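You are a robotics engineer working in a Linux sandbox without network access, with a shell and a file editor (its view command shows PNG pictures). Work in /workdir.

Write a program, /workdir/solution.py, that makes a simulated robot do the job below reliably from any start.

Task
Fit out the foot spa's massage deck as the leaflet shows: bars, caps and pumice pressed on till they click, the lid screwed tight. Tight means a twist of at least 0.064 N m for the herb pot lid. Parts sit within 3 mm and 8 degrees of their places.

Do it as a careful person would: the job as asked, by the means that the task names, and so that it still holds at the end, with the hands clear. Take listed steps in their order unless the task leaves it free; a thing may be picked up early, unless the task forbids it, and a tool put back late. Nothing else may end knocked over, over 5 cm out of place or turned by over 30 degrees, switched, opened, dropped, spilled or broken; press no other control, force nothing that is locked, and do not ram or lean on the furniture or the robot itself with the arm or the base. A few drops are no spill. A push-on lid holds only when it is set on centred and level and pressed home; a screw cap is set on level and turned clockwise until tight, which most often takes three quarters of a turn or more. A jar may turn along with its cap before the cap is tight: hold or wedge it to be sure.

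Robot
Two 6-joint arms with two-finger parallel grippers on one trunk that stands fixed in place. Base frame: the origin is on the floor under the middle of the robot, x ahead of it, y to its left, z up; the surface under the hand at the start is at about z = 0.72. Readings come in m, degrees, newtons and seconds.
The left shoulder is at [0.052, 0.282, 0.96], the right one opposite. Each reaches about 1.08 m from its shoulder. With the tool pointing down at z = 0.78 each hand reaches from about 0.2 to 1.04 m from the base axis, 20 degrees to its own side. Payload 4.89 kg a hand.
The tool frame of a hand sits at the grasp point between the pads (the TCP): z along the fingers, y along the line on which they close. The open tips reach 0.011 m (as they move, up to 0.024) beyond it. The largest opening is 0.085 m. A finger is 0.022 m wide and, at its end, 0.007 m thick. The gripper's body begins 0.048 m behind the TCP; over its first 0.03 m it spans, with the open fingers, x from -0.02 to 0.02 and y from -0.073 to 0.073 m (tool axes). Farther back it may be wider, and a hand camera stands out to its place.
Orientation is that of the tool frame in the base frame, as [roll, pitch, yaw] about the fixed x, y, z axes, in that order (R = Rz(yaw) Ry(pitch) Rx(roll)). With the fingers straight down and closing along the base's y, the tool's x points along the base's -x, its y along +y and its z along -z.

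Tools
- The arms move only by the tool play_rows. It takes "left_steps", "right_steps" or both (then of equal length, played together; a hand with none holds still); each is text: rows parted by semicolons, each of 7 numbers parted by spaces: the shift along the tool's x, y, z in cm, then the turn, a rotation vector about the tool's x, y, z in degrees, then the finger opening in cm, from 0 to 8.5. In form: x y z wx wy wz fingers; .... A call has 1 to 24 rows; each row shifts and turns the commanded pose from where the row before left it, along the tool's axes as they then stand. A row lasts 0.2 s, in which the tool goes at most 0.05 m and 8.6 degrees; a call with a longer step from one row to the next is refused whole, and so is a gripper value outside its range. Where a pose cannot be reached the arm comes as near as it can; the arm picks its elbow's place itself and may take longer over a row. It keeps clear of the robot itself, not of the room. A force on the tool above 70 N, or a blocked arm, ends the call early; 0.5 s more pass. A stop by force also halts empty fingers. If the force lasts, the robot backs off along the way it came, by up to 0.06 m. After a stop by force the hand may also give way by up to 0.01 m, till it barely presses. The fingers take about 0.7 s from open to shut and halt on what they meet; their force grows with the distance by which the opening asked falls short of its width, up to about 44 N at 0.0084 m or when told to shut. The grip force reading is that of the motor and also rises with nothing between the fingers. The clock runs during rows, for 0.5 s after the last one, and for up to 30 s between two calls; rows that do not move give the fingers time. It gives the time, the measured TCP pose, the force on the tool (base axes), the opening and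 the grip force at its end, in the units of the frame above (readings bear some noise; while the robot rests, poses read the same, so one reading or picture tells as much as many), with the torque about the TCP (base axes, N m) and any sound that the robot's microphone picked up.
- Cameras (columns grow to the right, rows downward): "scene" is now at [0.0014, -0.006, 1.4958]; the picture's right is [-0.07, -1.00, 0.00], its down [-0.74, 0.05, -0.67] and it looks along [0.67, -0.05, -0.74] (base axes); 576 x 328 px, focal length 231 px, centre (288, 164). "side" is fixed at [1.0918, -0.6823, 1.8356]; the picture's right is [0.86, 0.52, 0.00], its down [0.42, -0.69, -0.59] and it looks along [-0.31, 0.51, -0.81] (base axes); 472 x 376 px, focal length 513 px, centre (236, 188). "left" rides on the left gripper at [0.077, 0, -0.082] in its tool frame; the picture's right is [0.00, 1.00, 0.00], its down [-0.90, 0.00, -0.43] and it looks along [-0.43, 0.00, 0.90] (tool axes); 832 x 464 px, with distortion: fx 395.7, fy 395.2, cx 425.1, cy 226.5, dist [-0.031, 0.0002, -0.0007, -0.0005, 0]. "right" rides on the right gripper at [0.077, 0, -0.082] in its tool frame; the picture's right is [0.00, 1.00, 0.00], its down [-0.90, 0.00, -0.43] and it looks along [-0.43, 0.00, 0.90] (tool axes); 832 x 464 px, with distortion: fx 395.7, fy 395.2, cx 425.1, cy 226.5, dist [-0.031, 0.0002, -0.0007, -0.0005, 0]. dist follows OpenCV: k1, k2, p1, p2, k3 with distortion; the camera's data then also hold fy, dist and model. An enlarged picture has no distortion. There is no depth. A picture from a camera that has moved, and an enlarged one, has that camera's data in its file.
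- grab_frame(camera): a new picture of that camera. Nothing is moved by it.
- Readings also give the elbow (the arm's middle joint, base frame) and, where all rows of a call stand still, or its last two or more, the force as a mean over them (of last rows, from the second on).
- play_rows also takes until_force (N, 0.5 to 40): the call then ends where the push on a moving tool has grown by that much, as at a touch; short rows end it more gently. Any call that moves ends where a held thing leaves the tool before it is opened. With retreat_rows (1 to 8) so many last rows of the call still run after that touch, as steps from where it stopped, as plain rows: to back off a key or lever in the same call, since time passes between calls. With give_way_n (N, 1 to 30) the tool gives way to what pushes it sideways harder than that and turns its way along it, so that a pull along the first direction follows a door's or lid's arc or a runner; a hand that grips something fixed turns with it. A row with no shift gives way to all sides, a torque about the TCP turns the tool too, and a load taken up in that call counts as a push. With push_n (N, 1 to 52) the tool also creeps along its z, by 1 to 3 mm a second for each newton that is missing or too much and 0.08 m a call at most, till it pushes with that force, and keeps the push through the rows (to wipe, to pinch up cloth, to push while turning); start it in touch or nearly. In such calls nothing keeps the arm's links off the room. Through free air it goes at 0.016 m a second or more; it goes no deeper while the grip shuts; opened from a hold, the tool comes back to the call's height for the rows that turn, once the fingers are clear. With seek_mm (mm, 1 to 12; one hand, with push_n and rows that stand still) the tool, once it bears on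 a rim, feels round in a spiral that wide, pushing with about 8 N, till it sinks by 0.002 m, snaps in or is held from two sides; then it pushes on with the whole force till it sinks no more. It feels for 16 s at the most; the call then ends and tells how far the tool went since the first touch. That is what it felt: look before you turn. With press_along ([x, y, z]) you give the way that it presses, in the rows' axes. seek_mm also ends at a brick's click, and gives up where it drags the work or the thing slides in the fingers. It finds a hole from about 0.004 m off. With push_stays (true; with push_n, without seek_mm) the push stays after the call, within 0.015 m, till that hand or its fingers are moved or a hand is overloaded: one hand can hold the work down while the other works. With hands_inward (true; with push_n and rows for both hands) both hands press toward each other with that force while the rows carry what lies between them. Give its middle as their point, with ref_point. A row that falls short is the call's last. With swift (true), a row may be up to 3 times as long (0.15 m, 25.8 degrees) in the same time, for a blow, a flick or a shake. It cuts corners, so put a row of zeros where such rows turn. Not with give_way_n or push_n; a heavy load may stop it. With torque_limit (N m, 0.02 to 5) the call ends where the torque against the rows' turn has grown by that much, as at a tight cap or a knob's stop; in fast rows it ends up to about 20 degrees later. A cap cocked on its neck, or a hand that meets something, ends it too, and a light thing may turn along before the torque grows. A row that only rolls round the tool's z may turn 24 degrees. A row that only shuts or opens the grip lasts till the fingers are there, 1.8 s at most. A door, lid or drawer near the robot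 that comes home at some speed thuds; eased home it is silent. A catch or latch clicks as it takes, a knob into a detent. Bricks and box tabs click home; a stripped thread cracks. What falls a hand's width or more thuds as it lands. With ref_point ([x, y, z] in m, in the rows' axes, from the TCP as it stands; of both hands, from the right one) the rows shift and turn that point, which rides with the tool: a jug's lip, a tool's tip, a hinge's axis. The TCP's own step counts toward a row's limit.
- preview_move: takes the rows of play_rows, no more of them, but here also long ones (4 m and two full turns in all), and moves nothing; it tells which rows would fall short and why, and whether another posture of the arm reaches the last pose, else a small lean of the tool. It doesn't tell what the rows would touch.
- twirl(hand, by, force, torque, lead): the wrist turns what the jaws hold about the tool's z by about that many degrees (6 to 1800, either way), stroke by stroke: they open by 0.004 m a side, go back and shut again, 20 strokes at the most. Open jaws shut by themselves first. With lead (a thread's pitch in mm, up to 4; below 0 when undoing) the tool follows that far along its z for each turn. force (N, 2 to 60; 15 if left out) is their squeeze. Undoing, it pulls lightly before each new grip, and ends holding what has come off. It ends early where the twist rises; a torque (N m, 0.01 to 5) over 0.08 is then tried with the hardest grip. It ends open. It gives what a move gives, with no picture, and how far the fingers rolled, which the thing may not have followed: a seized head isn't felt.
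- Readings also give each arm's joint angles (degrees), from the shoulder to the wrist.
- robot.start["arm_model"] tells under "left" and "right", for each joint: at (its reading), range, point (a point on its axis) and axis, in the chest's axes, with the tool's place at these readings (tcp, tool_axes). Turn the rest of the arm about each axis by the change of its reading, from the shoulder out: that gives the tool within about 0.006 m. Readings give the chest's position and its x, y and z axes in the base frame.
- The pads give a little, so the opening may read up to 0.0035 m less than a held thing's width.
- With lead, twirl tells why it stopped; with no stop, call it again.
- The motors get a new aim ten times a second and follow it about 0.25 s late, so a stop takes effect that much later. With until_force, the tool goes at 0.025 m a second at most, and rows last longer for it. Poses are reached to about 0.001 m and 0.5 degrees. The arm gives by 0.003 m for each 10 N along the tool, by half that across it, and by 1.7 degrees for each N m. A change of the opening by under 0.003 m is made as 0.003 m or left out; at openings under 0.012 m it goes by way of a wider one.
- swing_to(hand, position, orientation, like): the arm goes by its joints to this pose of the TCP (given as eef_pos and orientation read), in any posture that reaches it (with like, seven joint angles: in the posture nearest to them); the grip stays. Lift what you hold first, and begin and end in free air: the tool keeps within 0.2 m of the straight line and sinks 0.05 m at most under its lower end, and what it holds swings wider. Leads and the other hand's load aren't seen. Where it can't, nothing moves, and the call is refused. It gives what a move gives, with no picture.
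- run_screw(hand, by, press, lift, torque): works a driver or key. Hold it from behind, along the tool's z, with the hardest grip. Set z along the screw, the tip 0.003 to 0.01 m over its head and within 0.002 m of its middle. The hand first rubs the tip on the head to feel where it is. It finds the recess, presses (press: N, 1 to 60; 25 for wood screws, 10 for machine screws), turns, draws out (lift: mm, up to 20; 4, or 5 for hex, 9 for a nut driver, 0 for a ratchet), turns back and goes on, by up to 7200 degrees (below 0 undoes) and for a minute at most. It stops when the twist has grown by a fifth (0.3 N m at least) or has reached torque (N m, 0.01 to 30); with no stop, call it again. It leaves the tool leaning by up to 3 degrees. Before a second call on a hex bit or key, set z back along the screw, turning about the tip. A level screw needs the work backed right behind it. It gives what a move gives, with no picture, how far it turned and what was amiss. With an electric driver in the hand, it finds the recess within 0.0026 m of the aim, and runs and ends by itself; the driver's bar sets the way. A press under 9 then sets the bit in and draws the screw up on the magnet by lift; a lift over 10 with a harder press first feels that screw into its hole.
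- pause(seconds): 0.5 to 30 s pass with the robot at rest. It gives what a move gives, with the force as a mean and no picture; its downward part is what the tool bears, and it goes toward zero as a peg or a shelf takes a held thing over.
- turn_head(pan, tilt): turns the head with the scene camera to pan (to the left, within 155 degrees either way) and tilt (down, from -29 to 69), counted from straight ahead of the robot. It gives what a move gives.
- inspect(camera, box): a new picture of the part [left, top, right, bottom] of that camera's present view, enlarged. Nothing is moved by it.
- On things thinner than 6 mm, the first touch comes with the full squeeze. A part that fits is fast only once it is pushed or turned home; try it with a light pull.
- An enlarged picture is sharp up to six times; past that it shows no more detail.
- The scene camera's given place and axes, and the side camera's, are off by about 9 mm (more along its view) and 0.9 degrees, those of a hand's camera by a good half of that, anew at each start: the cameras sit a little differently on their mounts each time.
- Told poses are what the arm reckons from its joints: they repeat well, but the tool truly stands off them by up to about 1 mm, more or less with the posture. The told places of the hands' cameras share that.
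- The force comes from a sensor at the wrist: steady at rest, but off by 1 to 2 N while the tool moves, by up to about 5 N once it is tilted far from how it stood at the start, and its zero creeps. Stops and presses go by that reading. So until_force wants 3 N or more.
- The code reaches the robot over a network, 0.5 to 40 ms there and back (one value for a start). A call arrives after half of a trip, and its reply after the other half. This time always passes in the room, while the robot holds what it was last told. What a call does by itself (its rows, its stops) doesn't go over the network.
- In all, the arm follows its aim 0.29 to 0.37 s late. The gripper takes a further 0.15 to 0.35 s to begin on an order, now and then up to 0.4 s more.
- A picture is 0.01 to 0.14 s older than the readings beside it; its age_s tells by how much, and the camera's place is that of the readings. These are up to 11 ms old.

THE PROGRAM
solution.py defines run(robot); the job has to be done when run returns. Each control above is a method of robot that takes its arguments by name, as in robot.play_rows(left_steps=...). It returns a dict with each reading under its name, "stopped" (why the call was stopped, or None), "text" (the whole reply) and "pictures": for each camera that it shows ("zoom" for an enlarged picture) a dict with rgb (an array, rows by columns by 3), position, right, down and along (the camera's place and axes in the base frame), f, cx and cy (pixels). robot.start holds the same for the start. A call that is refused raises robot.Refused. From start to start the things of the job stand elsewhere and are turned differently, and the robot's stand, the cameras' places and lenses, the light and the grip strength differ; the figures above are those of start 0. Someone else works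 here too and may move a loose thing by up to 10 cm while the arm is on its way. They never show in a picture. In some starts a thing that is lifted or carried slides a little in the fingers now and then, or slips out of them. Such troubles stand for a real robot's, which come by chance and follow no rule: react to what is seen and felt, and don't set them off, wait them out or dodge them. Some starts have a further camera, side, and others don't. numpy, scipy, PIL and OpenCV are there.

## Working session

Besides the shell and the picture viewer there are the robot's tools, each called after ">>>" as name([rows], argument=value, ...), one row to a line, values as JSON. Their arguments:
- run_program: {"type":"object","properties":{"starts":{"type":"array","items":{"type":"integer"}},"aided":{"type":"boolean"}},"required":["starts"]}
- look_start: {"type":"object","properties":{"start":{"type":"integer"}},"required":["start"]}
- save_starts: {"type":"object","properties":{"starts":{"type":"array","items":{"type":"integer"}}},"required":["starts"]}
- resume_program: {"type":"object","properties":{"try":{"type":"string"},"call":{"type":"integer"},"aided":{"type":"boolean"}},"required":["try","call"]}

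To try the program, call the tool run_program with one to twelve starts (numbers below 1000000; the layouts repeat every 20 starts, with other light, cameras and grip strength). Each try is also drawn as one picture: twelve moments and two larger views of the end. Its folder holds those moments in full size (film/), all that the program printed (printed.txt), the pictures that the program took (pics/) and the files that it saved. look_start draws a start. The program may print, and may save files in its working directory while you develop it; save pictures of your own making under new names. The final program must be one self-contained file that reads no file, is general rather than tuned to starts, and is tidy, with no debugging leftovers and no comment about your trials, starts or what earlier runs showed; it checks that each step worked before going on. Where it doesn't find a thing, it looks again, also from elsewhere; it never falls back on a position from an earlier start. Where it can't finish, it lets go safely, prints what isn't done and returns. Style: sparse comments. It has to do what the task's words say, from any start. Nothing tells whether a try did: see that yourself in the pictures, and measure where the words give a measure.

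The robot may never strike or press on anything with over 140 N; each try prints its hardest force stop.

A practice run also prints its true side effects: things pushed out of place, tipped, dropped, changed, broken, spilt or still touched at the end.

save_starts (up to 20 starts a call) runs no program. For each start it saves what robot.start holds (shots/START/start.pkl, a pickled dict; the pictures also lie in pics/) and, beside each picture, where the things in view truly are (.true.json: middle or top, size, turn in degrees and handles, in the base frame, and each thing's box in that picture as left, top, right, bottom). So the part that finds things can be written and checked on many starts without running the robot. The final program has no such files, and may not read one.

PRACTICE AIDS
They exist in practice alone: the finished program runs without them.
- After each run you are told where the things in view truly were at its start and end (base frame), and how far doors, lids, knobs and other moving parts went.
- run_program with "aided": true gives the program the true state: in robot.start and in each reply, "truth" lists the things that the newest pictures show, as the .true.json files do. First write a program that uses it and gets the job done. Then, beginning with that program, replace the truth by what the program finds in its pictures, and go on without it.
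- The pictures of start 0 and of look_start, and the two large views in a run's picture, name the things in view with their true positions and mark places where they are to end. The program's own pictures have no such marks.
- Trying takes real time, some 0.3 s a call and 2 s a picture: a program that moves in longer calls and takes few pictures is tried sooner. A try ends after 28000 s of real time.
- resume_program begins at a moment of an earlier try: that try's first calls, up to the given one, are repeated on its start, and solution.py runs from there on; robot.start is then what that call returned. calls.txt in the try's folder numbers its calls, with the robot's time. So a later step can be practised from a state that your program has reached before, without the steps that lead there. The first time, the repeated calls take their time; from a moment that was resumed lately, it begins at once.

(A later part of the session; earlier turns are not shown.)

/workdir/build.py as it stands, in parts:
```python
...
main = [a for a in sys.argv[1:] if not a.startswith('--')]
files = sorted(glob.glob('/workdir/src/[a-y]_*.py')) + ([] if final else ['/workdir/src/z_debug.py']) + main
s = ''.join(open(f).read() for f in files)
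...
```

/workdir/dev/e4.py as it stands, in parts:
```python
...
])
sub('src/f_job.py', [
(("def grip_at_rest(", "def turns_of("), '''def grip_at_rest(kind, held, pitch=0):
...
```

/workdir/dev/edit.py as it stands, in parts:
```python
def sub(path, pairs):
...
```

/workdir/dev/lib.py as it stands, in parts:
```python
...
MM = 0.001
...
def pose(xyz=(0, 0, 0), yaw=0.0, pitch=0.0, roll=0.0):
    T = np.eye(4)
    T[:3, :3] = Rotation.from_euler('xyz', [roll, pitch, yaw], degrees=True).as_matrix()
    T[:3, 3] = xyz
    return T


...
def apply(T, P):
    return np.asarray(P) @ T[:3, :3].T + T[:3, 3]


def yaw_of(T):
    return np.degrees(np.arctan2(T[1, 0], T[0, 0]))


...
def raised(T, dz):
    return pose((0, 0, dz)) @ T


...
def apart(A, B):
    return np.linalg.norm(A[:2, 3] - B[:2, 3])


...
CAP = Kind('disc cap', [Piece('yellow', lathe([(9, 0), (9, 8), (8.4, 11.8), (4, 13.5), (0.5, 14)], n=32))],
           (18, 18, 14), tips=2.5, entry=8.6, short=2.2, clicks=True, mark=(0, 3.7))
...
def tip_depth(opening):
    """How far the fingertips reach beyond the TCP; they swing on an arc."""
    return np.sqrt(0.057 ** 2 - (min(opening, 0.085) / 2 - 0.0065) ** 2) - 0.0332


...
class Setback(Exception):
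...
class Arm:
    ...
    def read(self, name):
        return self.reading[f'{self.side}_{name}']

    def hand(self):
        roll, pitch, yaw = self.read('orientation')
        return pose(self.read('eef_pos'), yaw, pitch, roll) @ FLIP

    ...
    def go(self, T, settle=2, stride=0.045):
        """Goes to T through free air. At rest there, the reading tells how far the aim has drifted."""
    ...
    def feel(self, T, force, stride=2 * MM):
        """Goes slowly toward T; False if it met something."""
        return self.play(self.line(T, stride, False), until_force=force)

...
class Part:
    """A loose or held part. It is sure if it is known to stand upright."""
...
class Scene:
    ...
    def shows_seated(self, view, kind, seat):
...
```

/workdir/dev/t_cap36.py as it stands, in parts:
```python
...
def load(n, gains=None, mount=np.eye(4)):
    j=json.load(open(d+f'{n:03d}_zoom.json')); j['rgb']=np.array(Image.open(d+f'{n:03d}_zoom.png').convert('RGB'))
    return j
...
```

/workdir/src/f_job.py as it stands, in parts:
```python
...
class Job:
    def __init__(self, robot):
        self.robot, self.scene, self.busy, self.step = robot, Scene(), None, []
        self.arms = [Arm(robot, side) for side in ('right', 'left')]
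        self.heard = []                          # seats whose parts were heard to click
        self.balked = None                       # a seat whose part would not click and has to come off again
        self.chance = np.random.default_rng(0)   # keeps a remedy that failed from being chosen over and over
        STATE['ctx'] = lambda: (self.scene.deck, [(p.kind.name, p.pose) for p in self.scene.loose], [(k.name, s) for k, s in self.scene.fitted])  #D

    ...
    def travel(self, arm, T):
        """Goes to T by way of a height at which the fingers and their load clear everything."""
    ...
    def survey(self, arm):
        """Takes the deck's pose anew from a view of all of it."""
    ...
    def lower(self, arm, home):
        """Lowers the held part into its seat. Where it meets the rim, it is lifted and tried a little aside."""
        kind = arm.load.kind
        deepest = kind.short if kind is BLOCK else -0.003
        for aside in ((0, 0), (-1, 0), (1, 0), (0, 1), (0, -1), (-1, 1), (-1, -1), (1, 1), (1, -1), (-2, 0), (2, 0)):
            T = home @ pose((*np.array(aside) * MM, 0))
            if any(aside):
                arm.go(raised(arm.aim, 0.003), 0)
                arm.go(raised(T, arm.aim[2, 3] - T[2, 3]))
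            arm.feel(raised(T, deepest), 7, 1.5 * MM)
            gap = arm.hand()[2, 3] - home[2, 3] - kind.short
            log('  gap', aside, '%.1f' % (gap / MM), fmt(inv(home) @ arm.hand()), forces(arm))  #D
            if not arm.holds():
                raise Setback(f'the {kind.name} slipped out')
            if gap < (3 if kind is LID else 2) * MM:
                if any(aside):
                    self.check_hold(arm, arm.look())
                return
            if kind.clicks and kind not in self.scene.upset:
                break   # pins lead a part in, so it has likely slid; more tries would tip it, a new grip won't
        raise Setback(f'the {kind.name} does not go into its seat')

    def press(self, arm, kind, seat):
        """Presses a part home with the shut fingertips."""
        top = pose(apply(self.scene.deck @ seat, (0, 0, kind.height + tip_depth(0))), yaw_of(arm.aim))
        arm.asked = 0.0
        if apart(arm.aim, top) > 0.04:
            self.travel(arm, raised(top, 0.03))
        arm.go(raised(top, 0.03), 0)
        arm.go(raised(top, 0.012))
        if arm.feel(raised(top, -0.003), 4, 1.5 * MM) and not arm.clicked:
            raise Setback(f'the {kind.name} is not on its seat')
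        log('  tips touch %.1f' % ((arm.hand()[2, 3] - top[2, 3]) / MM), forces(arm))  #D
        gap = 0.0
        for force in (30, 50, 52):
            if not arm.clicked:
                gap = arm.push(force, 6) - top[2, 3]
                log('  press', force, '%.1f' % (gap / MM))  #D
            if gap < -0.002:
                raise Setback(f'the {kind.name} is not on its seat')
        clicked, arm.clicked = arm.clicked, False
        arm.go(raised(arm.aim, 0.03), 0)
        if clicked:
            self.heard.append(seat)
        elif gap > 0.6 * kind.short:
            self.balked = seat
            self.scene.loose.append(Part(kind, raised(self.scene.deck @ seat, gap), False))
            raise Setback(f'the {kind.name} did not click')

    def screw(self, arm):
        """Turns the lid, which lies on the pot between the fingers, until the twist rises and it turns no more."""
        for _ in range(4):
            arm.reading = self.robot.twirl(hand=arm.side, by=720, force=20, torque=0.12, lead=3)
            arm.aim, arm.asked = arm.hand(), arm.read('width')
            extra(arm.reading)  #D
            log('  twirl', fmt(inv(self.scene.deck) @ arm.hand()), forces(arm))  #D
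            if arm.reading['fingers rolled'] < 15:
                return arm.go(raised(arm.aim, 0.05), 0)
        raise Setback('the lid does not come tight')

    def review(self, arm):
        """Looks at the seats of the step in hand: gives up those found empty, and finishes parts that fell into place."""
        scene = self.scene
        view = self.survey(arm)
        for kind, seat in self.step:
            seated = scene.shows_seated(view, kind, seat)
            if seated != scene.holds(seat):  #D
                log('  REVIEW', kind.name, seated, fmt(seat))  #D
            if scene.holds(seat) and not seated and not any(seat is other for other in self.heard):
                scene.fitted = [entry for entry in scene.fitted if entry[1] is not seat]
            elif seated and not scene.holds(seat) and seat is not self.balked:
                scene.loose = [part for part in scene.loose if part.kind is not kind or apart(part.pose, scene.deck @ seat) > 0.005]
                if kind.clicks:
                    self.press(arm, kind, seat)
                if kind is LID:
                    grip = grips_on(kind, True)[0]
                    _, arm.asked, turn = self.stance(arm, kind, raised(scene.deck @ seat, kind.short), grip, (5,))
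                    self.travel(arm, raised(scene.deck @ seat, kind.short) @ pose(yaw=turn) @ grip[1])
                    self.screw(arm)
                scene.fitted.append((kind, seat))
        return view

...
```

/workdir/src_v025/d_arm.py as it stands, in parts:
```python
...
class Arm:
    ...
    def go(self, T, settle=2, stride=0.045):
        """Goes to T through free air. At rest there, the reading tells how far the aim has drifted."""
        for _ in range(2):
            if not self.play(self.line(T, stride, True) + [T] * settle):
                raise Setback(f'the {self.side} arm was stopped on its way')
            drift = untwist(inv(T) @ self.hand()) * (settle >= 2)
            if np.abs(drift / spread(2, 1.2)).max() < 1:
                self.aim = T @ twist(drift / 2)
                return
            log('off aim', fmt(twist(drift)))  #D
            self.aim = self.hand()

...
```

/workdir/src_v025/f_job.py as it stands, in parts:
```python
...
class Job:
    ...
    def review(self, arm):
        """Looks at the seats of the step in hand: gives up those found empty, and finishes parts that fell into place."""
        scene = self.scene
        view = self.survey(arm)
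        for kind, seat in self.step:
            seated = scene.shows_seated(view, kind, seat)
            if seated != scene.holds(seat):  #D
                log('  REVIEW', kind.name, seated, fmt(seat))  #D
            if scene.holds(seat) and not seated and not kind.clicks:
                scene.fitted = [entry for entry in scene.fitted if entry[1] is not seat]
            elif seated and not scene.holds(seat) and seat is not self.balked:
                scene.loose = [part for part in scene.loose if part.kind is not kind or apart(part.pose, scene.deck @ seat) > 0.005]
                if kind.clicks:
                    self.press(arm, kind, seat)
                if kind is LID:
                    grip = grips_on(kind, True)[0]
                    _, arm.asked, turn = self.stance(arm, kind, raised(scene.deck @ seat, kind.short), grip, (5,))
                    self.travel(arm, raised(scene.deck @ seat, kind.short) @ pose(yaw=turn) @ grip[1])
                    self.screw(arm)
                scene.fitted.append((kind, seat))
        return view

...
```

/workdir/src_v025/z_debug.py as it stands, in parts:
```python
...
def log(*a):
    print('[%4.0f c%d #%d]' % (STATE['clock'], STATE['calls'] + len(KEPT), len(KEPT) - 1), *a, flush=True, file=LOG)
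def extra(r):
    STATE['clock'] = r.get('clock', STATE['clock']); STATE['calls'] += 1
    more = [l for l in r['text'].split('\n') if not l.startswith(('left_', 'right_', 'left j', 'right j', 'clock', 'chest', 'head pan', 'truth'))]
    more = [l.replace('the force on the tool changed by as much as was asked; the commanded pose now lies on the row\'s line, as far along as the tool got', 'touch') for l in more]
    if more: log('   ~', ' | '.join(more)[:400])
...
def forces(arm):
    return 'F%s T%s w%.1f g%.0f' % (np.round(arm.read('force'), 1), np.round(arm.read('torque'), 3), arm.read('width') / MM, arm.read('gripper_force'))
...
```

```bash
cd /workdir && grep -h "REVIEW" runs/02[0-8]_start*/log.txt | sed 's/.*REVIEW//' | sort | uniq -c | sort -rn | head -20; grep -h "tips touch" runs/028_start*/log.txt | wc -l;  grep -h " press " runs/028_start*/log.txt | awk '{print $(NF-1)}' | sort | uniq -c; grep -h -A8 "INJECT let go" runs/028_start*/log.txt | grep -v "stops so far" | cut -c1-140
```

```text
      2  disc cap False (46.0 108.0 27.1 | 0.0 0.0 0.0)
52
     52 30
      4 50
      3 52
[ 493 c268 #73] INJECT let go aside disc cap [-0.3567 -0.9342  0.    ]
[ 505 c275 #73]    ~ stopped in row 10 (left hand): touch
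[ 505 c275 #73]   tips touch 3.2 F[-0.5  0.1  0. ] T[-0.04 -0.09  0.04] w0.0 g26
[ 509 c277 #73]   press 30 1.5
[ 513 c279 #73]   press 50 1.2
[ 517 c281 #73]   press 52 1.0
[ 521 c283 #73] off aim (-1.7 -1.5 -4.7 | 0.4 0.2 -0.0)
[ 522 c285 #74]   survey m0.88 s0.66 r0.10 (795.9 -0.5 729.2 | -0.0 -0.0 0.0)
[ 522 c285 #74]   REVIEW disc cap False (46.0 108.0 27.1 | 0.0 0.0 0.0)
--
[ 422 c238 #66] INJECT let go aside disc cap [-0.9879  0.155   0.    ]
[ 433 c245 #66] SETBACK the disc cap is not on its seat
[ 440 c250 #68]   survey m0.90 s0.67 r0.07 (744.2 -200.1 728.2 | 0.0 0.0 0.2)
[ 453 c256 #71] examine disc cap (758.6 -84.5 752.4 | 0.0 0.0 0.0) (759.3 -84.3 752.0 | 0.0 0.0 0.0) m0.61 s0.93 r0.23 h0.00 (760.9 -84.1 75
[ 453 c256 #71]    ['marks [(0.0, np.float64(0.68), 41), (np.float64(2.39), np.float64(0.61), 136)]']
[ 453 c256 #71] == right right disc cap (743.9 -85.9 765.8 | 0.0 -52.0 6.0) w 18.0 wanted -188 -> (597.0 -80.3 750.9 | 0.0 -52.0 0.1) 21.4
[ 472 c260 #71]   grip F[-2.6 -0.7  0.5] T[ 0.08 -0.29  0.03] w18.4 g28 18.0
[ 472 c260 #71]   load (0.9 0.0 -14.8 | -179.1 -7.5 175.1)
[ 487 c266 #71]    ~ stopped in row 12 (right hand): touch
--
[ 453 c243 #67] INJECT let go aside disc cap [-0.762  -0.6475  0.    ]
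[ 466 c250 #67] SETBACK the disc cap is not on its seat
[ 473 c255 #69]   survey m0.86 s0.67 r0.13 (644.4 -151.7 728.7 | -0.0 0.0 -0.0)
[ 487 c261 #72] examine disc cap (638.0 -62.2 758.6 | 0.0 0.0 0.0) (638.6 -61.5 753.4 | 0.0 0.0 0.0) m0.69 s0.86 r0.11 h0.00 (640.1 -61.8 75
[ 487 c261 #72]    ['marks [(np.float64(-0.09), np.float64(0.69), 80), (np.float64(-0.17), np.float64(0.68), 87)]']
[ 487 c261 #72] == nudge left disc cap 19.0 True (621.2 -77.4 767.2 | 0.0 0.0 -50.5) -> (636.6 -64.7 767.2 | 0.0 0.0 -50.5)
[ 509 c265 #72]   nudged (636.7 -64.3 767.8 | -0.0 -0.1 -50.6) F[1.  0.8 0.5] T[-0.11  0.11 -0.01] w0.0 g24
[ 521 c272 #75] examine disc cap (651.0 -52.6 751.8 | 0.0 0.0 0.0) (651.3 -52.8 754.6 | 0.0 0.0 0.0) m0.75 s0.96 r0.11 h0.00 (652.1 -52.7 75
[ 521 c272 #75]    ['marks [(np.float64(0.71), np.float64(0.75), 101), (0.0, np.float64(0.72), 78)]']
--
[ 451 c238 #65] INJECT let go aside disc cap [-0.0315  0.9995  0.    ]
[ 463 c245 #65]    ~ stopped in row 9 (left hand): touch
[ 463 c245 #65]   tips touch 4.2 F[ 0.7 -1.   1.1] T[0.13 0.09 0.  ] w0.0 g27
[ 466 c247 #65]   press 30 -0.4
[ 470 c249 #65]   press 50 -1.2
[ 474 c251 #65]   press 52 -3.6
[ 474 c251 #65] SETBACK the disc cap is not on its seat
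[ 478 c253 #65] off aim (-0.4 4.2 -4.2 | 0.2 0.6 -0.0)
[ 483 c257 #67]   survey m0.83 s0.67 r0.09 (695.1 -150.1 727.7 | 0.0 0.0 -0.0)
--
[ 456 c240 #65] INJECT let go aside disc cap [0.3845 0.9231 0.    ]
[ 467 c247 #65]    ~ stopped in row 9 (left hand): touch
[ 467 c247 #65]   tips touch 2.7 F[0.  0.3 0.4] T[-0.05 -0.02  0.02] w0.0 g31
[ 471 c249 #65]   press 30 1.2
[ 475 c251 #65]   press 50 0.8
[ 479 c253 #65]   press 52 0.7
[ 482 c255 #65] off aim (2.7 2.1 -1.7 | 0.3 1.9 -0.2)
[ 484 c257 #66]   survey m0.90 s0.66 r0.08 (695.8 -100.1 729.0 | 0.0 -0.0 -0.1)
[ 484 c257 #66]   REVIEW disc cap False (46.0 108.0 27.1 | 0.0 0.0 0.0)
--
[ 421 c235 #65] INJECT let go aside disc cap [-0.2486  0.9686  0.    ]
[ 432 c242 #65] SETBACK the disc cap is not on its seat
[ 439 c247 #67]   survey m0.90 s0.67 r0.10 (645.5 -1.1 728.9 | -0.0 -0.0 0.1)
[ 452 c253 #70] examine disc cap (685.1 121.7 770.1 | 0.0 0.0 0.0) (687.4 120.6 765.7 | 0.0 0.0 0.0) m0.99 s1.00 r0.14 h0.00 (687.4 121.9 76
[ 452 c253 #70]    ['marks [(np.float64(0.15), np.float64(0.99), 82), (np.float64(-0.78), np.float64(0.93), 100)]']
[ 452 c253 #70] == right left disc cap (685.1 132.5 783.9 | -0.0 -30.0 -78.0) w 18.1 wanted 52 -> (552.3 179.6 749.5 | -0.0 51.7 -0.1) 21.0
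[ 470 c258 #70]   grip F[0.7 1.1 1. ] T[-0.06  0.12 -0.03] w18.4 g19 18.1
[ 470 c258 #70]   load (5.5 -0.1 -26.1 | -0.7 51.7 178.4)
[ 487 c265 #70]    ~ stopped in row 12 (left hand): touch
--
[ 430 c237 #65] INJECT let go aside disc cap [-0.9552 -0.296   0.    ]
[ 442 c244 #65]    ~ stopped in row 10 (left hand): touch
[ 442 c244 #65]   tips touch 2.7 F[0.3 0.2 0.9] T[-0.03  0.05  0.  ] w0.0 g29
[ 445 c246 #65]   press 30 1.4
[ 448 c248 #65]   press 50 -5.3
[ 448 c248 #65] SETBACK the disc cap is not on its seat
```

```bash
cd /workdir && grep -h "REVIEW" runs/01[0-9]_start*/log.txt | sed 's/.*REVIEW//' | sort | uniq -c | sort -rn | head; python3 - <<'EOF'
import sys; sys.path.insert(0,'dev')
from edit import sub
sub('src/f_job.py', [
("""        self.heard = []                          # seats whose parts were heard to click
""", ""),
("""not seated and not any(seat is other for other in self.heard):""", """not seated and not kind.clicks:"""),
(("""    def press(self""", """    def screw"""), '''    def press(self, arm, kind, seat):
        """Presses a part home with the shut fingertips. If no click is heard, it is looked at before it is pressed harder."""
        yaw = yaw_of(arm.aim)
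        for force in (30, 45, 52):
            top = pose(apply(self.scene.deck @ seat, (0, 0, kind.height + tip_depth(0))), yaw)
            arm.asked = 0.0
            if apart(arm.aim, top) > 0.04:
                self.travel(arm, raised(top, 0.03))
            arm.go(raised(top, 0.03), 0)
            arm.go(raised(top, 0.012))
            if arm.feel(raised(top, -0.003), 4, 1.5 * MM):
                raise Setback(f'the {kind.name} is not on its seat')
            log('  tips touch %.1f' % ((arm.hand()[2, 3] - top[2, 3]) / MM), forces(arm))  #D
            gap = arm.push(force, 6) - top[2, 3]
            log('  press', force, '%.1f' % (gap / MM))  #D
            clicked, arm.clicked = arm.clicked, False
            arm.go(raised(arm.aim, 0.03), 0)
            if clicked:
                return
            if not self.scene.shows_seated(self.survey(arm), kind, seat):
                raise Setback(f'the {kind.name} is not on its seat')
        if gap > 0.6 * kind.short:
            self.balked = seat
            self.scene.loose.append(Part(kind, raised(self.scene.deck @ seat, gap), False))
            raise Setback(f'the {kind.name} did not click')

'''),
])
sub('src/z_debug.py', [("'head pan', 'truth'))]", "'head pan', 'truth'))]\n    if any(l.startswith('stops so far') for l in more) and not r['stopped']: more = [l for l in more if not l.startswith('stops so far')]")])
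EOF
cat > dev/p_miss.py <<'EOF'


_lower, _push, _rng, _done = Job.lower, Arm.push, np.random.default_rng(), {}
def lower(self, arm, home):
    kind = arm.load.kind
    n = _done[kind] = _done.get(kind, 0) + 1
    if kind is CAP and n == 1:
        a = _rng.uniform(0, 6.28); way = np.array([np.cos(a), np.sin(a), 0])
        log('INJECT let go aside', kind.name, way)
        arm.go(pose(way * 6 * MM) @ arm.aim)
        arm.feel(raised(arm.aim, -0.006), 4, 1.5 * MM)
        return
    _lower(self, arm, home)
Job.lower = lower
def push(self, force, rows, **options):
    if force == 30 and _rng.random() < 0.6:
        log('INJECT weak push'); force = 3
    return _push(self, force, rows, **options)
Arm.push = push
EOF
python3 build.py dev/p_miss.py && echo ok
```

```text
ok
```

>>> run_program(starts=[28,29,30,31,32,33])

```text
start 28: the program ran to its end; ended at 1015 s after 496 calls; force stops 0; side effects: none; picture: runs/029_start28/film.png
truly, at the start (base frame, m): ribbed roller middle [0.765, 0.255, 0.741], turned -90.0 degrees; studded roller middle [0.765, 0.135, 0.741], turned -90.0 degrees; ribbed roller middle [0.765, 0.195, 0.741], turned -90.0 degrees; ribbed roller middle [0.655, 0.195, 0.741], turned -90.0 degrees; studded roller middle [0.6, 0.413, 0.733], turned -76.0 degrees; ribbed roller middle [0.655, 0.135, 0.741], turned -90.0 degrees; heel disc middle [0.535, 0.24, 0.734], turned -83.0 degrees; toe pad middle [0.79, -0.274, 0.736], turned -5.0 degrees; heel disc middle [0.517, 0.153, 0.734], turned 54.0 degrees; toe pad middle [0.796, -0.399, 0.736], turned 66.0 degrees; herb basket middle [0.67, -0.315, 0.743], turned -177.0 degrees; pressed herb block middle [0.726, -0.343, 0.74], turned -100.0 degrees; keeper bar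 middle [0.544, 0.025, 0.733], turned -96.0 degrees; keeper bar middle [0.502, 0.015, 0.733], turned -89.0 degrees; keeper bar middle [0.502, -0.165, 0.733], turned -89.0 degrees; disc cap middle [0.564, -0.072, 0.735], turned -79.0 degrees
truly, at the end (base frame, m): ribbed roller middle [0.736, -0.005, 0.759], turned -90.0 degrees; studded roller middle [0.735, -0.051, 0.759], turned -90.0 degrees; ribbed roller middle [0.736, -0.097, 0.759], turned -90.0 degrees; ribbed roller middle [0.656, -0.097, 0.759], turned -90.0 degrees; studded roller middle [0.655, -0.051, 0.759], turned -90.0 degrees; ribbed roller middle [0.656, -0.004, 0.759], turned -90.0 degrees; heel disc middle [0.649, 0.058, 0.748], turned -84.0 degrees; toe pad middle [0.76, -0.158, 0.75], turned 90.0 degrees; heel disc middle [0.742, 0.057, 0.748], turned 53.0 degrees; toe pad middle [0.628, -0.158, 0.75], turned 90.0 degrees; herb basket middle [0.694, -0.192, 0.757], turned -177.0 degrees; pressed herb block middle [0.695, -0.191, 0.766], turned -100.0 degrees; keeper bar middle [0.695, -0.051, 0.772], turned -90.0 degrees; keeper bar middle [0.615, -0.05, 0.772], turned -90.0 degrees; keeper bar middle [0.775, -0.051, 0.772], turned -90.0 degrees; disc cap middle [0.742, 0.057, 0.763], turned -79.0 degrees
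Setback: the studded roller stands at another height.
Setback: the studded roller stands at another height.
Setback: the hand met something on its way down.
Setback: the disc cap is not on its seat.
Setback: the toe pad is not between the fingers.
The deck is fitted out.

start 29: the program ran to its end; ended at 985 s after 494 calls; force stops 0; side effects: none; picture: runs/029_start29/film.png
truly, at the start (base frame, m): ribbed roller middle [0.857, 0.317, 0.741], turned -126.0 degrees; studded roller middle [0.815, 0.185, 0.741], turned -90.0 degrees; ribbed roller middle [0.815, 0.245, 0.741], turned -90.0 degrees; ribbed roller middle [0.705, 0.245, 0.741], turned -90.0 degrees; studded roller middle [0.654, 0.323, 0.741], turned 154.0 degrees; ribbed roller middle [0.705, 0.185, 0.741], turned -90.0 degrees; heel disc middle [0.585, 0.29, 0.734], turned -83.0 degrees; toe pad middle [0.57, -0.253, 0.736], turned -12.0 degrees; heel disc middle [0.558, 0.204, 0.734], turned 156.0 degrees; toe pad middle [0.547, -0.322, 0.736], turned -131.0 degrees; herb basket middle [0.805, -0.222, 0.743], turned -92.0 degrees; pressed herb block middle [0.741, -0.276, 0.74], turned 28.0 degrees; keeper bar middle [0.605, 0.065, 0.733], turned -89.0 degrees; keeper bar middle [0.552, 0.065, 0.733], turned -89.0 degrees; keeper bar middle [0.552, -0.115, 0.733], turned -89.0 degrees; disc cap middle [0.605, -0.07, 0.735], turned -91.0 degrees
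truly, at the end (base frame, m): ribbed roller middle [0.705, 0.046, 0.759], turned -90.0 degrees; studded roller middle [0.785, 0.0, 0.759], turned -90.0 degrees; ribbed roller middle [0.786, 0.046, 0.759], turned -90.0 degrees; ribbed roller middle [0.785, -0.046, 0.759], turned -90.0 degrees; studded roller middle [0.705, 0.0, 0.759], turned 90.0 degrees; ribbed roller middle [0.706, -0.046, 0.759], turned -90.0 degrees; heel disc middle [0.699, 0.108, 0.748], turned -83.0 degrees; toe pad middle [0.679, -0.107, 0.75], turned 90.0 degrees; heel disc middle [0.792, 0.108, 0.748], turned 139.0 degrees; toe pad middle [0.811, -0.107, 0.75], turned 90.0 degrees; herb basket middle [0.746, -0.141, 0.757], turned -92.0 degrees; pressed herb block middle [0.746, -0.142, 0.766], turned 30.0 degrees; keeper bar middle [0.825, 0.0, 0.772], turned -90.0 degrees; keeper bar middle [0.665, 0.0, 0.772], turned 90.0 degrees; keeper bar middle [0.745, 0.0, 0.772], turned 90.0 degrees; disc cap middle [0.792, 0.108, 0.763], turned -93.0 degrees
Setback: the disc cap is not on its seat.
The deck is fitted out.

start 30: the program ran to its end; ended at 1155 s after 577 calls; force stops 0; side effects: none; picture: runs/029_start30/film.png
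truly, at the start (base frame, m): ribbed roller middle [0.865, 0.255, 0.741], turned -90.0 degrees; studded roller middle [0.865, 0.135, 0.741], turned -90.0 degrees; ribbed roller middle [0.865, 0.195, 0.741], turned -90.0 degrees; ribbed roller middle [0.755, 0.195, 0.741], turned -90.0 degrees; studded roller middle [0.755, 0.255, 0.741], turned -90.0 degrees; ribbed roller middle [0.755, 0.135, 0.741], turned -90.0 degrees; heel disc middle [0.644, 0.229, 0.734], turned -163.0 degrees; toe pad middle [0.73, -0.266, 0.736], turned 18.0 degrees; heel disc middle [0.67, 0.155, 0.734], turned 90.0 degrees; toe pad middle [0.6, -0.291, 0.736], turned 108.0 degrees; herb basket middle [0.62, -0.36, 0.743], turned -10.0 degrees; pressed herb block middle [0.81, -0.261, 0.74], turned 67.0 degrees; keeper bar middle [0.655, 0.015, 0.733], turned -89.0 degrees; keeper bar middle [0.602, 0.015, 0.733], turned -89.0 degrees; keeper bar middle [0.602, -0.165, 0.733], turned -89.0 degrees; disc cap middle [0.664, -0.133, 0.735], turned -43.0 degrees
truly, at the end (base frame, m): ribbed roller middle [0.836, -0.004, 0.759], turned -90.0 degrees; studded roller middle [0.835, -0.051, 0.759], turned -90.0 degrees; ribbed roller middle [0.756, -0.096, 0.759], turned -90.0 degrees; ribbed roller middle [0.756, -0.004, 0.759], turned -90.0 degrees; studded roller middle [0.756, -0.051, 0.759], turned -90.0 degrees; ribbed roller middle [0.836, -0.097, 0.759], turned -90.0 degrees; heel disc middle [0.749, 0.058, 0.748], turned -164.0 degrees; toe pad middle [0.861, -0.158, 0.75], turned -91.0 degrees; heel disc middle [0.842, 0.057, 0.748], turned 90.0 degrees; toe pad middle [0.729, -0.157, 0.75], turned -90.0 degrees; herb basket middle [0.795, -0.191, 0.757], turned -10.0 degrees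; pressed herb block middle [0.796, -0.192, 0.766], turned 66.0 degrees; keeper bar middle [0.875, -0.051, 0.772], turned 90.0 degrees; keeper bar middle [0.715, -0.05, 0.772], turned -90.0 degrees; keeper bar middle [0.795, -0.05, 0.772], turned -90.0 degrees; disc cap middle [0.842, 0.057, 0.763], turned -44.0 degrees
Setback: the disc cap is not on its seat.
Setback: the toe pad does not go into its seat.
Setback: the toe pad has slid in the fingers.
Setback: the left arm was stopped on its way.
The deck is fitted out.

start 31: the program ran to its end; ended at 1214 s after 583 calls; force stops 0; side effects: none; picture: runs/029_start31/film.png
truly, at the start (base frame, m): ribbed roller middle [0.865, 0.155, 0.741], turned -90.0 degrees; studded roller middle [0.865, 0.035, 0.741], turned -90.0 degrees; ribbed roller middle [0.865, 0.095, 0.741], turned -90.0 degrees; ribbed roller middle [0.755, 0.095, 0.741], turned -90.0 degrees; studded roller middle [0.755, 0.155, 0.741], turned -90.0 degrees; ribbed roller middle [0.755, 0.035, 0.741], turned -90.0 degrees; heel disc middle [0.635, 0.14, 0.734], turned -83.0 degrees; toe pad middle [0.751, -0.468, 0.736], turned -21.0 degrees; heel disc middle [0.635, 0.055, 0.734], turned -89.0 degrees; toe pad middle [0.875, -0.465, 0.736], turned -95.0 degrees; herb basket middle [0.824, -0.382, 0.743], turned -173.0 degrees; pressed herb block middle [0.611, -0.479, 0.74], turned -121.0 degrees; keeper bar middle [0.655, -0.085, 0.733], turned -89.0 degrees; keeper bar middle [0.602, -0.085, 0.733], turned -89.0 degrees; keeper bar middle [0.602, -0.265, 0.733], turned -89.0 degrees; disc cap middle [0.655, -0.22, 0.735], turned -91.0 degrees
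truly, at the end (base frame, m): ribbed roller middle [0.835, -0.103, 0.759], turned -90.0 degrees; studded roller middle [0.836, -0.15, 0.759], turned -90.0 degrees; ribbed roller middle [0.755, -0.195, 0.759], turned -90.0 degrees; ribbed roller middle [0.756, -0.104, 0.759], turned -90.0 degrees; studded roller middle [0.756, -0.149, 0.759], turned -90.0 degrees; ribbed roller middle [0.836, -0.196, 0.759], turned -90.0 degrees; heel disc middle [0.841, -0.042, 0.748], turned -79.0 degrees; toe pad middle [0.862, -0.257, 0.75], turned 90.0 degrees; heel disc middle [0.75, -0.041, 0.748], turned -89.0 degrees; toe pad middle [0.728, -0.257, 0.75], turned -90.0 degrees; herb basket middle [0.795, -0.29, 0.757], turned -173.0 degrees; pressed herb block middle [0.795, -0.291, 0.766], turned -123.0 degrees; keeper bar middle [0.715, -0.15, 0.772], turned -90.0 degrees; keeper bar middle [0.875, -0.15, 0.772], turned 90.0 degrees; keeper bar middle [0.795, -0.15, 0.772], turned -90.0 degrees; disc cap middle [0.75, -0.042, 0.763], turned -99.0 degrees
Setback: the keeper bar does not go into its seat.
Setback: the right arm was stopped on its way.
Setback: the hand met something on its way down.
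Setback: the disc cap is not where it was.
Setback: the disc cap is not on its seat.
The deck is fitted out.

start 32: the program ran to its end; ended at 936 s after 484 calls; force stops 0; side effects: none; picture: runs/029_start32/film.png
truly, at the start (base frame, m): ribbed roller middle [0.665, 0.155, 0.741], turned -90.0 degrees; studded roller middle [0.665, 0.035, 0.741], turned -90.0 degrees; ribbed roller middle [0.665, 0.095, 0.741], turned -90.0 degrees; ribbed roller middle [0.555, 0.095, 0.741], turned -90.0 degrees; studded roller middle [0.555, 0.155, 0.741], turned -90.0 degrees; ribbed roller middle [0.555, 0.035, 0.741], turned -90.0 degrees; heel disc middle [0.435, 0.14, 0.734], turned -83.0 degrees; toe pad middle [0.681, -0.455, 0.736], turned -152.0 degrees; heel disc middle [0.435, 0.055, 0.734], turned -89.0 degrees; toe pad middle [0.527, -0.472, 0.736], turned -75.0 degrees; herb basket middle [0.442, -0.402, 0.743], turned -99.0 degrees; pressed herb block middle [0.63, -0.368, 0.74], turned 138.0 degrees; keeper bar middle [0.455, -0.085, 0.733], turned -89.0 degrees; keeper bar middle [0.402, -0.085, 0.733], turned -89.0 degrees; keeper bar middle [0.402, -0.265, 0.733], turned -89.0 degrees; disc cap middle [0.459, -0.316, 0.735], turned 98.0 degrees
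truly, at the end (base frame, m): ribbed roller middle [0.555, -0.104, 0.759], turned -90.0 degrees; studded roller middle [0.555, -0.15, 0.759], turned -90.0 degrees; ribbed roller middle [0.555, -0.196, 0.759], turned -90.0 degrees; ribbed roller middle [0.635, -0.196, 0.759], turned -91.0 degrees; studded roller middle [0.636, -0.15, 0.759], turned -90.0 degrees; ribbed roller middle [0.636, -0.104, 0.759], turned -91.0 degrees; heel disc middle [0.55, -0.042, 0.748], turned -83.0 degrees; toe pad middle [0.66, -0.257, 0.75], turned -90.0 degrees; heel disc middle [0.642, -0.042, 0.748], turned -88.0 degrees; toe pad middle [0.528, -0.257, 0.75], turned 90.0 degrees; herb basket middle [0.594, -0.291, 0.757], turned -102.0 degrees; pressed herb block middle [0.595, -0.291, 0.766], turned 139.0 degrees; keeper bar middle [0.675, -0.151, 0.772], turned -90.0 degrees; keeper bar middle [0.595, -0.15, 0.772], turned -90.0 degrees; keeper bar middle [0.515, -0.15, 0.772], turned -90.0 degrees; disc cap middle [0.55, -0.042, 0.763], turned 21.0 degrees
Setback: the disc cap is not on its seat.
Setback: the herb basket is not between the fingers.
The deck is fitted out.

start 33: the program ran to its end; ended at 1184 s after 580 calls; force stops 0; side effects: none; picture: runs/029_start33/film.png
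truly, at the start (base frame, m): ribbed roller middle [0.715, 0.105, 0.741], turned -90.0 degrees; studded roller middle [0.715, -0.015, 0.741], turned -90.0 degrees; ribbed roller middle [0.715, 0.045, 0.741], turned -90.0 degrees; ribbed roller middle [0.605, 0.045, 0.741], turned -90.0 degrees; studded roller middle [0.573, 0.123, 0.742], turned 32.0 degrees; ribbed roller middle [0.605, -0.015, 0.741], turned -90.0 degrees; heel disc middle [0.462, 0.086, 0.734], turned 130.0 degrees; toe pad middle [0.76, -0.423, 0.736], turned 128.0 degrees; heel disc middle [0.505, 0.0, 0.734], turned -93.0 degrees; toe pad middle [0.58, -0.517, 0.736], turned 147.0 degrees; herb basket middle [0.67, -0.445, 0.743], turned 175.0 degrees; pressed herb block middle [0.465, -0.452, 0.74], turned 62.0 degrees; keeper bar middle [0.505, -0.135, 0.733], turned -89.0 degrees; keeper bar middle [0.452, -0.135, 0.733], turned -89.0 degrees; keeper bar middle [0.452, -0.315, 0.733], turned -89.0 degrees; disc cap middle [0.498, -0.244, 0.735], turned -126.0 degrees
truly, at the end (base frame, m): ribbed roller middle [0.606, -0.154, 0.759], turned -90.0 degrees; studded roller middle [0.685, -0.2, 0.759], turned -90.0 degrees; ribbed roller middle [0.685, -0.154, 0.759], turned -90.0 degrees; ribbed roller middle [0.606, -0.246, 0.759], turned -90.0 degrees; studded roller middle [0.606, -0.2, 0.759], turned 90.0 degrees; ribbed roller middle [0.685, -0.246, 0.759], turned -90.0 degrees; heel disc middle [0.691, -0.092, 0.748], turned 130.0 degrees; toe pad middle [0.578, -0.307, 0.75], turned -90.0 degrees; heel disc middle [0.599, -0.091, 0.748], turned -94.0 degrees; toe pad middle [0.711, -0.307, 0.75], turned 90.0 degrees; herb basket middle [0.645, -0.341, 0.757], turned 176.0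 degrees; pressed herb block middle [0.645, -0.341, 0.766], turned 60.0 degrees; keeper bar middle [0.725, -0.2, 0.772], turned -90.0 degrees; keeper bar middle [0.565, -0.2, 0.772], turned -90.0 degrees; keeper bar middle [0.645, -0.2, 0.772], turned -90.0 degrees; disc cap middle [0.691, -0.092, 0.763], turned -149.0 degrees
Setback: the left arm was stopped on its way.
Setback: the left arm was stopped on its way.
Setback: the left arm was stopped on its way.
Setback: the left arm was stopped on its way.
Setback: the left arm was stopped on its way.
Setback: the disc cap is not on its seat.
Setback: the herb basket is not between the fingers.
The deck is fitted out.
```

```bash
cd /workdir && cat > dev/ends.py <<'EOF'
import sys,glob,cv2,numpy as np
ims=[]
for pat in sys.argv[1:]:
    for d in sorted(glob.glob(f'runs/{pat}_start*'),key=lambda s:int(s.split('start')[-1])):
        f=sorted(glob.glob(d+'/pics/*zoom*.png'),key=lambda s:int(s.split('/')[-1].split('_')[0]))[-1]
        im=cv2.imread(f)[50:380,130:700].copy()
        cv2.putText(im,d.split('/')[1],(5,20),0,0.6,(0,0,255),2); ims.append(im)
        print(d,'twirls',open(d+'/calls.txt').read().count('twirl'))
while len(ims)%3: ims.append(ims[0]*0)
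cv2.imwrite('pics/m1.png',np.vstack([np.hstack(ims[i:i+3]) for i in range(0,len(ims),3)]))
EOF
python3 dev/ends.py 029; grep -h -B3 "stopped on its way" runs/029_start3[013]/log.txt | cut -c1-210; grep -h -A6 "INJECT weak" runs/029_start28/log.txt | cut -c1-150 | head -24; grep -h " press " runs/029_start*/log.txt | awk '{print $(NF-1)}' | sort | uniq -c
```

```text
runs/029_start28 twirls 2
runs/029_start29 twirls 2
runs/029_start30 twirls 2
runs/029_start31 twirls 2
runs/029_start32 twirls 2
runs/029_start33 twirls 2
[ 799 c418 #87]   held [ 1 -5] 0.46 -2.0  w33.3 g14
[ 799 c418 #87] SETBACK the toe pad has slid in the fingers
[ 804 c420 #87]    ~ stopped in row 13 (left hand): the held thing left the tool; the commanded pose is now the measured one
[ 804 c420 #87] SETBACK the left arm was stopped on its way
--
[ 662 c325 #75]   grip F[ 1.3 -0.6 -0.2] T[0.07 0.19 0.02] w18.4 g32 18.0
[ 662 c325 #75]   load (0.0 -0.0 -26.6 | 0.0 0.0 0.0)
[ 664 c326 #75]    ~ heard: thud | stopped in row 3 (right hand): the held thing left the tool; the commanded pose is now the measured one
[ 664 c326 #75] SETBACK the right arm was stopped on its way
--
[ 123 c56 #17]   grip F[0.2 0.8 0.3] T[-0.13  0.03  0.01] w25.6 g17 26.0
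[ 123 c56 #17]   load (0.4 -0.0 -30.2 | 0.0 0.0 0.0)
[ 125 c57 #17]    ~ stopped in row 3 (left hand): the held thing left the tool; the commanded pose is now the measured one
[ 125 c57 #17] SETBACK the left arm was stopped on its way
--
[ 162 c76 #24]   grip F[-0.4  0.7  0.5] T[-0.11 -0.03  0.  ] w25.2 g17 26.0
[ 162 c76 #24]   load (-0.1 -0.0 -30.8 | 0.0 0.0 0.0)
[ 163 c77 #24]    ~ stopped in row 3 (left hand): the held thing left the tool; the commanded pose is now the measured one
[ 163 c77 #24] SETBACK the left arm was stopped on its way
--
[ 199 c96 #31]   grip F[-0.2  0.5  0.5] T[-0.09  0.    0.01] w25.6 g17 26.0
[ 199 c96 #31]   load (-0.6 -0.0 -28.8 | 0.0 0.0 0.0)
[ 202 c98 #31]    ~ stopped in row 9 (left hand): the held thing left the tool; the commanded pose is now the measured one
[ 202 c98 #31] SETBACK the left arm was stopped on its way
--
[ 295 c149 #46]   grip F[-0.2  0.1  0.2] T[-0.02  0.    0.  ] w25.6 g17 26.0
[ 295 c149 #46]   load (1.1 -0.0 -28.8 | 0.0 0.0 0.0)
[ 297 c150 #46]    ~ stopped in row 3 (left hand): the held thing left the tool; the commanded pose is now the measured one
[ 297 c150 #46] SETBACK the left arm was stopped on its way
--
[ 394 c201 #61]   grip F[-0.3  0.7  0.1] T[-0.09 -0.02  0.02] w15.8 g28 16.0
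[ 394 c201 #61]   load (23.9 0.0 -26.3 | 0.0 0.0 0.0)
[ 396 c202 #61]    ~ stopped in row 3 (left hand): the held thing left the tool; the commanded pose is now the measured one
[ 396 c202 #61] SETBACK the left arm was stopped on its way
[ 374 c187 #51] INJECT weak push
[ 377 c189 #51]   press 30 1.4
[ 383 c192 #52]   survey m0.79 s0.84 r0.09 (695.3 -50.4 728.5 | 0.0 0.0 0.1)
[ 393 c196 #52]    ~ stopped in row 10 (left hand): touch
[ 393 c196 #52]   tips touch 1.7 F[-0.5  0.4  1.3] T[-0.02 -0.01  0.  ] w0.0 g23
[ 395 c197 #52]    ~ heard: snap
[ 397 c198 #52]   press 45 -0.0
--
[ 432 c218 #56] INJECT weak push
[ 435 c220 #56]   press 30 1.6
[ 441 c223 #57]   survey m0.76 s0.78 r0.09 (695.2 -50.5 728.5 | -0.0 0.0 0.1)
[ 451 c227 #57]    ~ stopped in row 10 (left hand): touch
[ 451 c227 #57]   tips touch 1.6 F[ 0.2 -0.1  0.3] T[0.01 0.02 0.01] w0.0 g25
[ 453 c228 #57]    ~ heard: snap
[ 455 c229 #57]   press 45 -0.0
--
[ 986 c479 #116] INJECT weak push
[ 989 c481 #116]   press 30 1.7
[ 993 c484 #117]   survey m0.80 s0.48 r0.10 (695.3 -50.4 727.8 | 0.0 0.0 -0.3)
[1000 c488 #117]    ~ stopped in row 9 (right hand): touch
[1000 c488 #117]   tips touch 1.8 F[0.2 1.2 0.7] T[-0.17  0.    0.03] w0.0 g27
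[1002 c489 #117]    ~ heard: snap
[1004 c490 #117]   press 45 0.5
     38 30
     21 45
```

View /workdir/pics/m1.png

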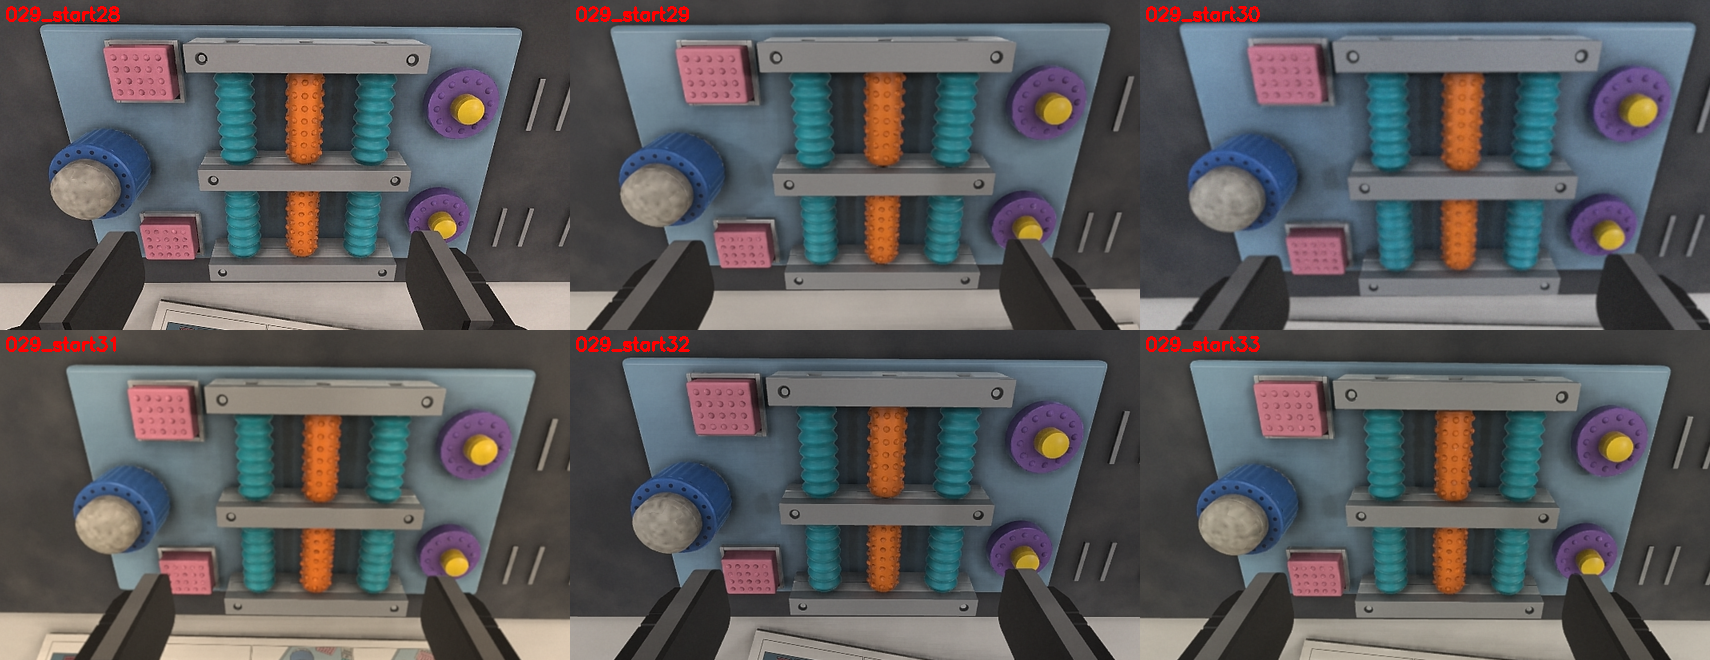

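```bash
cd /workdir && python3 - <<'EOF'
import sys; sys.path.insert(0,'dev')
from edit import sub
sub('src/d_arm.py', [("""raise Setback(f'the {self.side} arm was stopped on its way')""",
 """raise Setback(f'the {self.side} arm was stopped: ' + str(self.reading['stopped']).split(';')[0])""")])
sub('src/f_job.py', [("""# pins lead a part in, so it has likely slid; more tries would tip it, a new grip won't""",
 """# a part that misses its pin has likely slid, and more tries would tip it: it is gripped anew first""")])
EOF
python3 build.py --final && python3 dev/lint.py; wc -l solution.py; grep -nE "#D|\blog\(|open\(|pickle|truth|STATE|\bextra\(|\bkeep\(|\.notes|\.marks" solution.py; grep -nE "^\s*#|  # " solution.py | cut -c1-170; cp solution.py dev/solution_final_b.py; rm -rf src_v030; cp -r src src_v030
```

```text
unused top ['run']
Piece unused methods []
View unused methods []
Kind unused methods []
Fit unused methods []
Setback unused methods []
Arm unused methods []
Part unused methods []
Scene unused methods []
Job unused methods []
unused attrs set()
long [(545, 141)]
suspicious ['    step = np.log((vi + 8) / (vo + 8))', '    inner, outer = (np.log(view.sample(uv + k * normals[near]) + 10) for k in (-1, 1))', '        gx, gy = (cv2.Sobel(np.log(view.rgb + 10), -1, *axis) / 8 for axis in ((1, 0), (0, 1)))', '        step = np.log((v + 8) / (cv2.medianBlur(np.uint8(np.clip(v, 0, 255)), 41) + 8.0))', '    shade, darkness = np.log(v + 8), np.zeros_like(v)', '        shade = np.log(view.sample(uv).max(-1) + 8)']
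1538 solution.py
132:    step = np.log((vi + 8) / (vo + 8))
445:    inner, outer = (np.log(view.sample(uv + k * normals[near]) + 10) for k in (-1, 1))
463:        gx, gy = (cv2.Sobel(np.log(view.rgb + 10), -1, *axis) / 8 for axis in ((1, 0), (0, 1)))
543:        step = np.log((v + 8) / (cv2.medianBlur(np.uint8(np.clip(v, 0, 255)), 41) + 8.0))
601:    shade, darkness = np.log(v + 8), np.zeros_like(v)
641:        shade = np.log(view.sample(uv).max(-1) + 8)
17:# ---------------------------------------------------------------- poses
78:# ---------------------------------------------------------------- shapes (given in mm)
108:# ---------------------------------------------------------------- pictures
110:# hue, hue tolerance, saturation from..to at which the colour begins, saturation at which it ends
141:# The hand frame is the tool frame with x and z reversed, so that z is up when the fingers point down.
158:        self.gripper = []   # (shape, pose) of the fingers and of their load
196:# ---------------------------------------------------------------- the kit
205:        self.tips = tips * MM        # height of the fingertips over the foot
206:        self.shift = shift * MM      # of the grip from the middle, along x
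207:        self.entry = entry * MM      # way down from first meeting the seat to home
208:        self.short = short * MM      # last of that way, which it doesn't go by being lowered
210:        self.mark = mark             # height of the end that tells which way up it is, and the radius of its bore (0: nubs)
325:# ---------------------------------------------------------------- fitting shapes to pictures
454:        # A bar's end looks much like its top, so the fit may have settled on the lower edge.
498:# ---------------------------------------------------------------- finding things
675:    starts = ((0, 10), (-0.007, 4)) if kind is BAR else ((0, 10),)   # a bar is sighted by its top face
686:# ---------------------------------------------------------------- the arms
689:GIVE = 0.0005   # m by which the aim lies beyond the hand for each newton of push
812:# ---------------------------------------------------------------- what stands where
819:        self.view, self.failures = None, 0   # the picture taken as it was gripped; grips that failed where it lies
834:        self.deck, self.mat = None, None   # the mat's frame is the deck's as it first stood
836:        self.upset = set()                 # kinds of which a part may have tumbled
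837:        self.dismissed = []                # places where a closer look showed no part
838:        self.elusive = []                  # places where a part didn't show clearly as it was to be taken
903:            # A bar has much the same outline as its rail, but hides the rail's dark slots.
952:# ---------------------------------------------------------------- the job
954:PITCH_RANGE = (-52, 76)   # of a hand near the mat; its camera limits the one way, its wrist the other
1007:        self.balked = None                       # a seat whose part would not click and has to come off again
1008:        self.chance = np.random.default_rng(0)   # keeps a remedy that failed from being chosen over and over
1010:    # ------------------------------------------------------------ getting about and looking
1106:    # ------------------------------------------------------------ choosing
1185:    # ------------------------------------------------------------ taking a part
1260:    # ------------------------------------------------------------ parts that have tumbled
1355:    # ------------------------------------------------------------ seating it
1388:                break   # a part that misses its pin has likely slid, and more tries would tip it: it is gripped anew first
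1501:        parts = [part for part in parts if part.pose[2, 3] > self.scene.level + 0.005] or parts   # those on top of things go first
```

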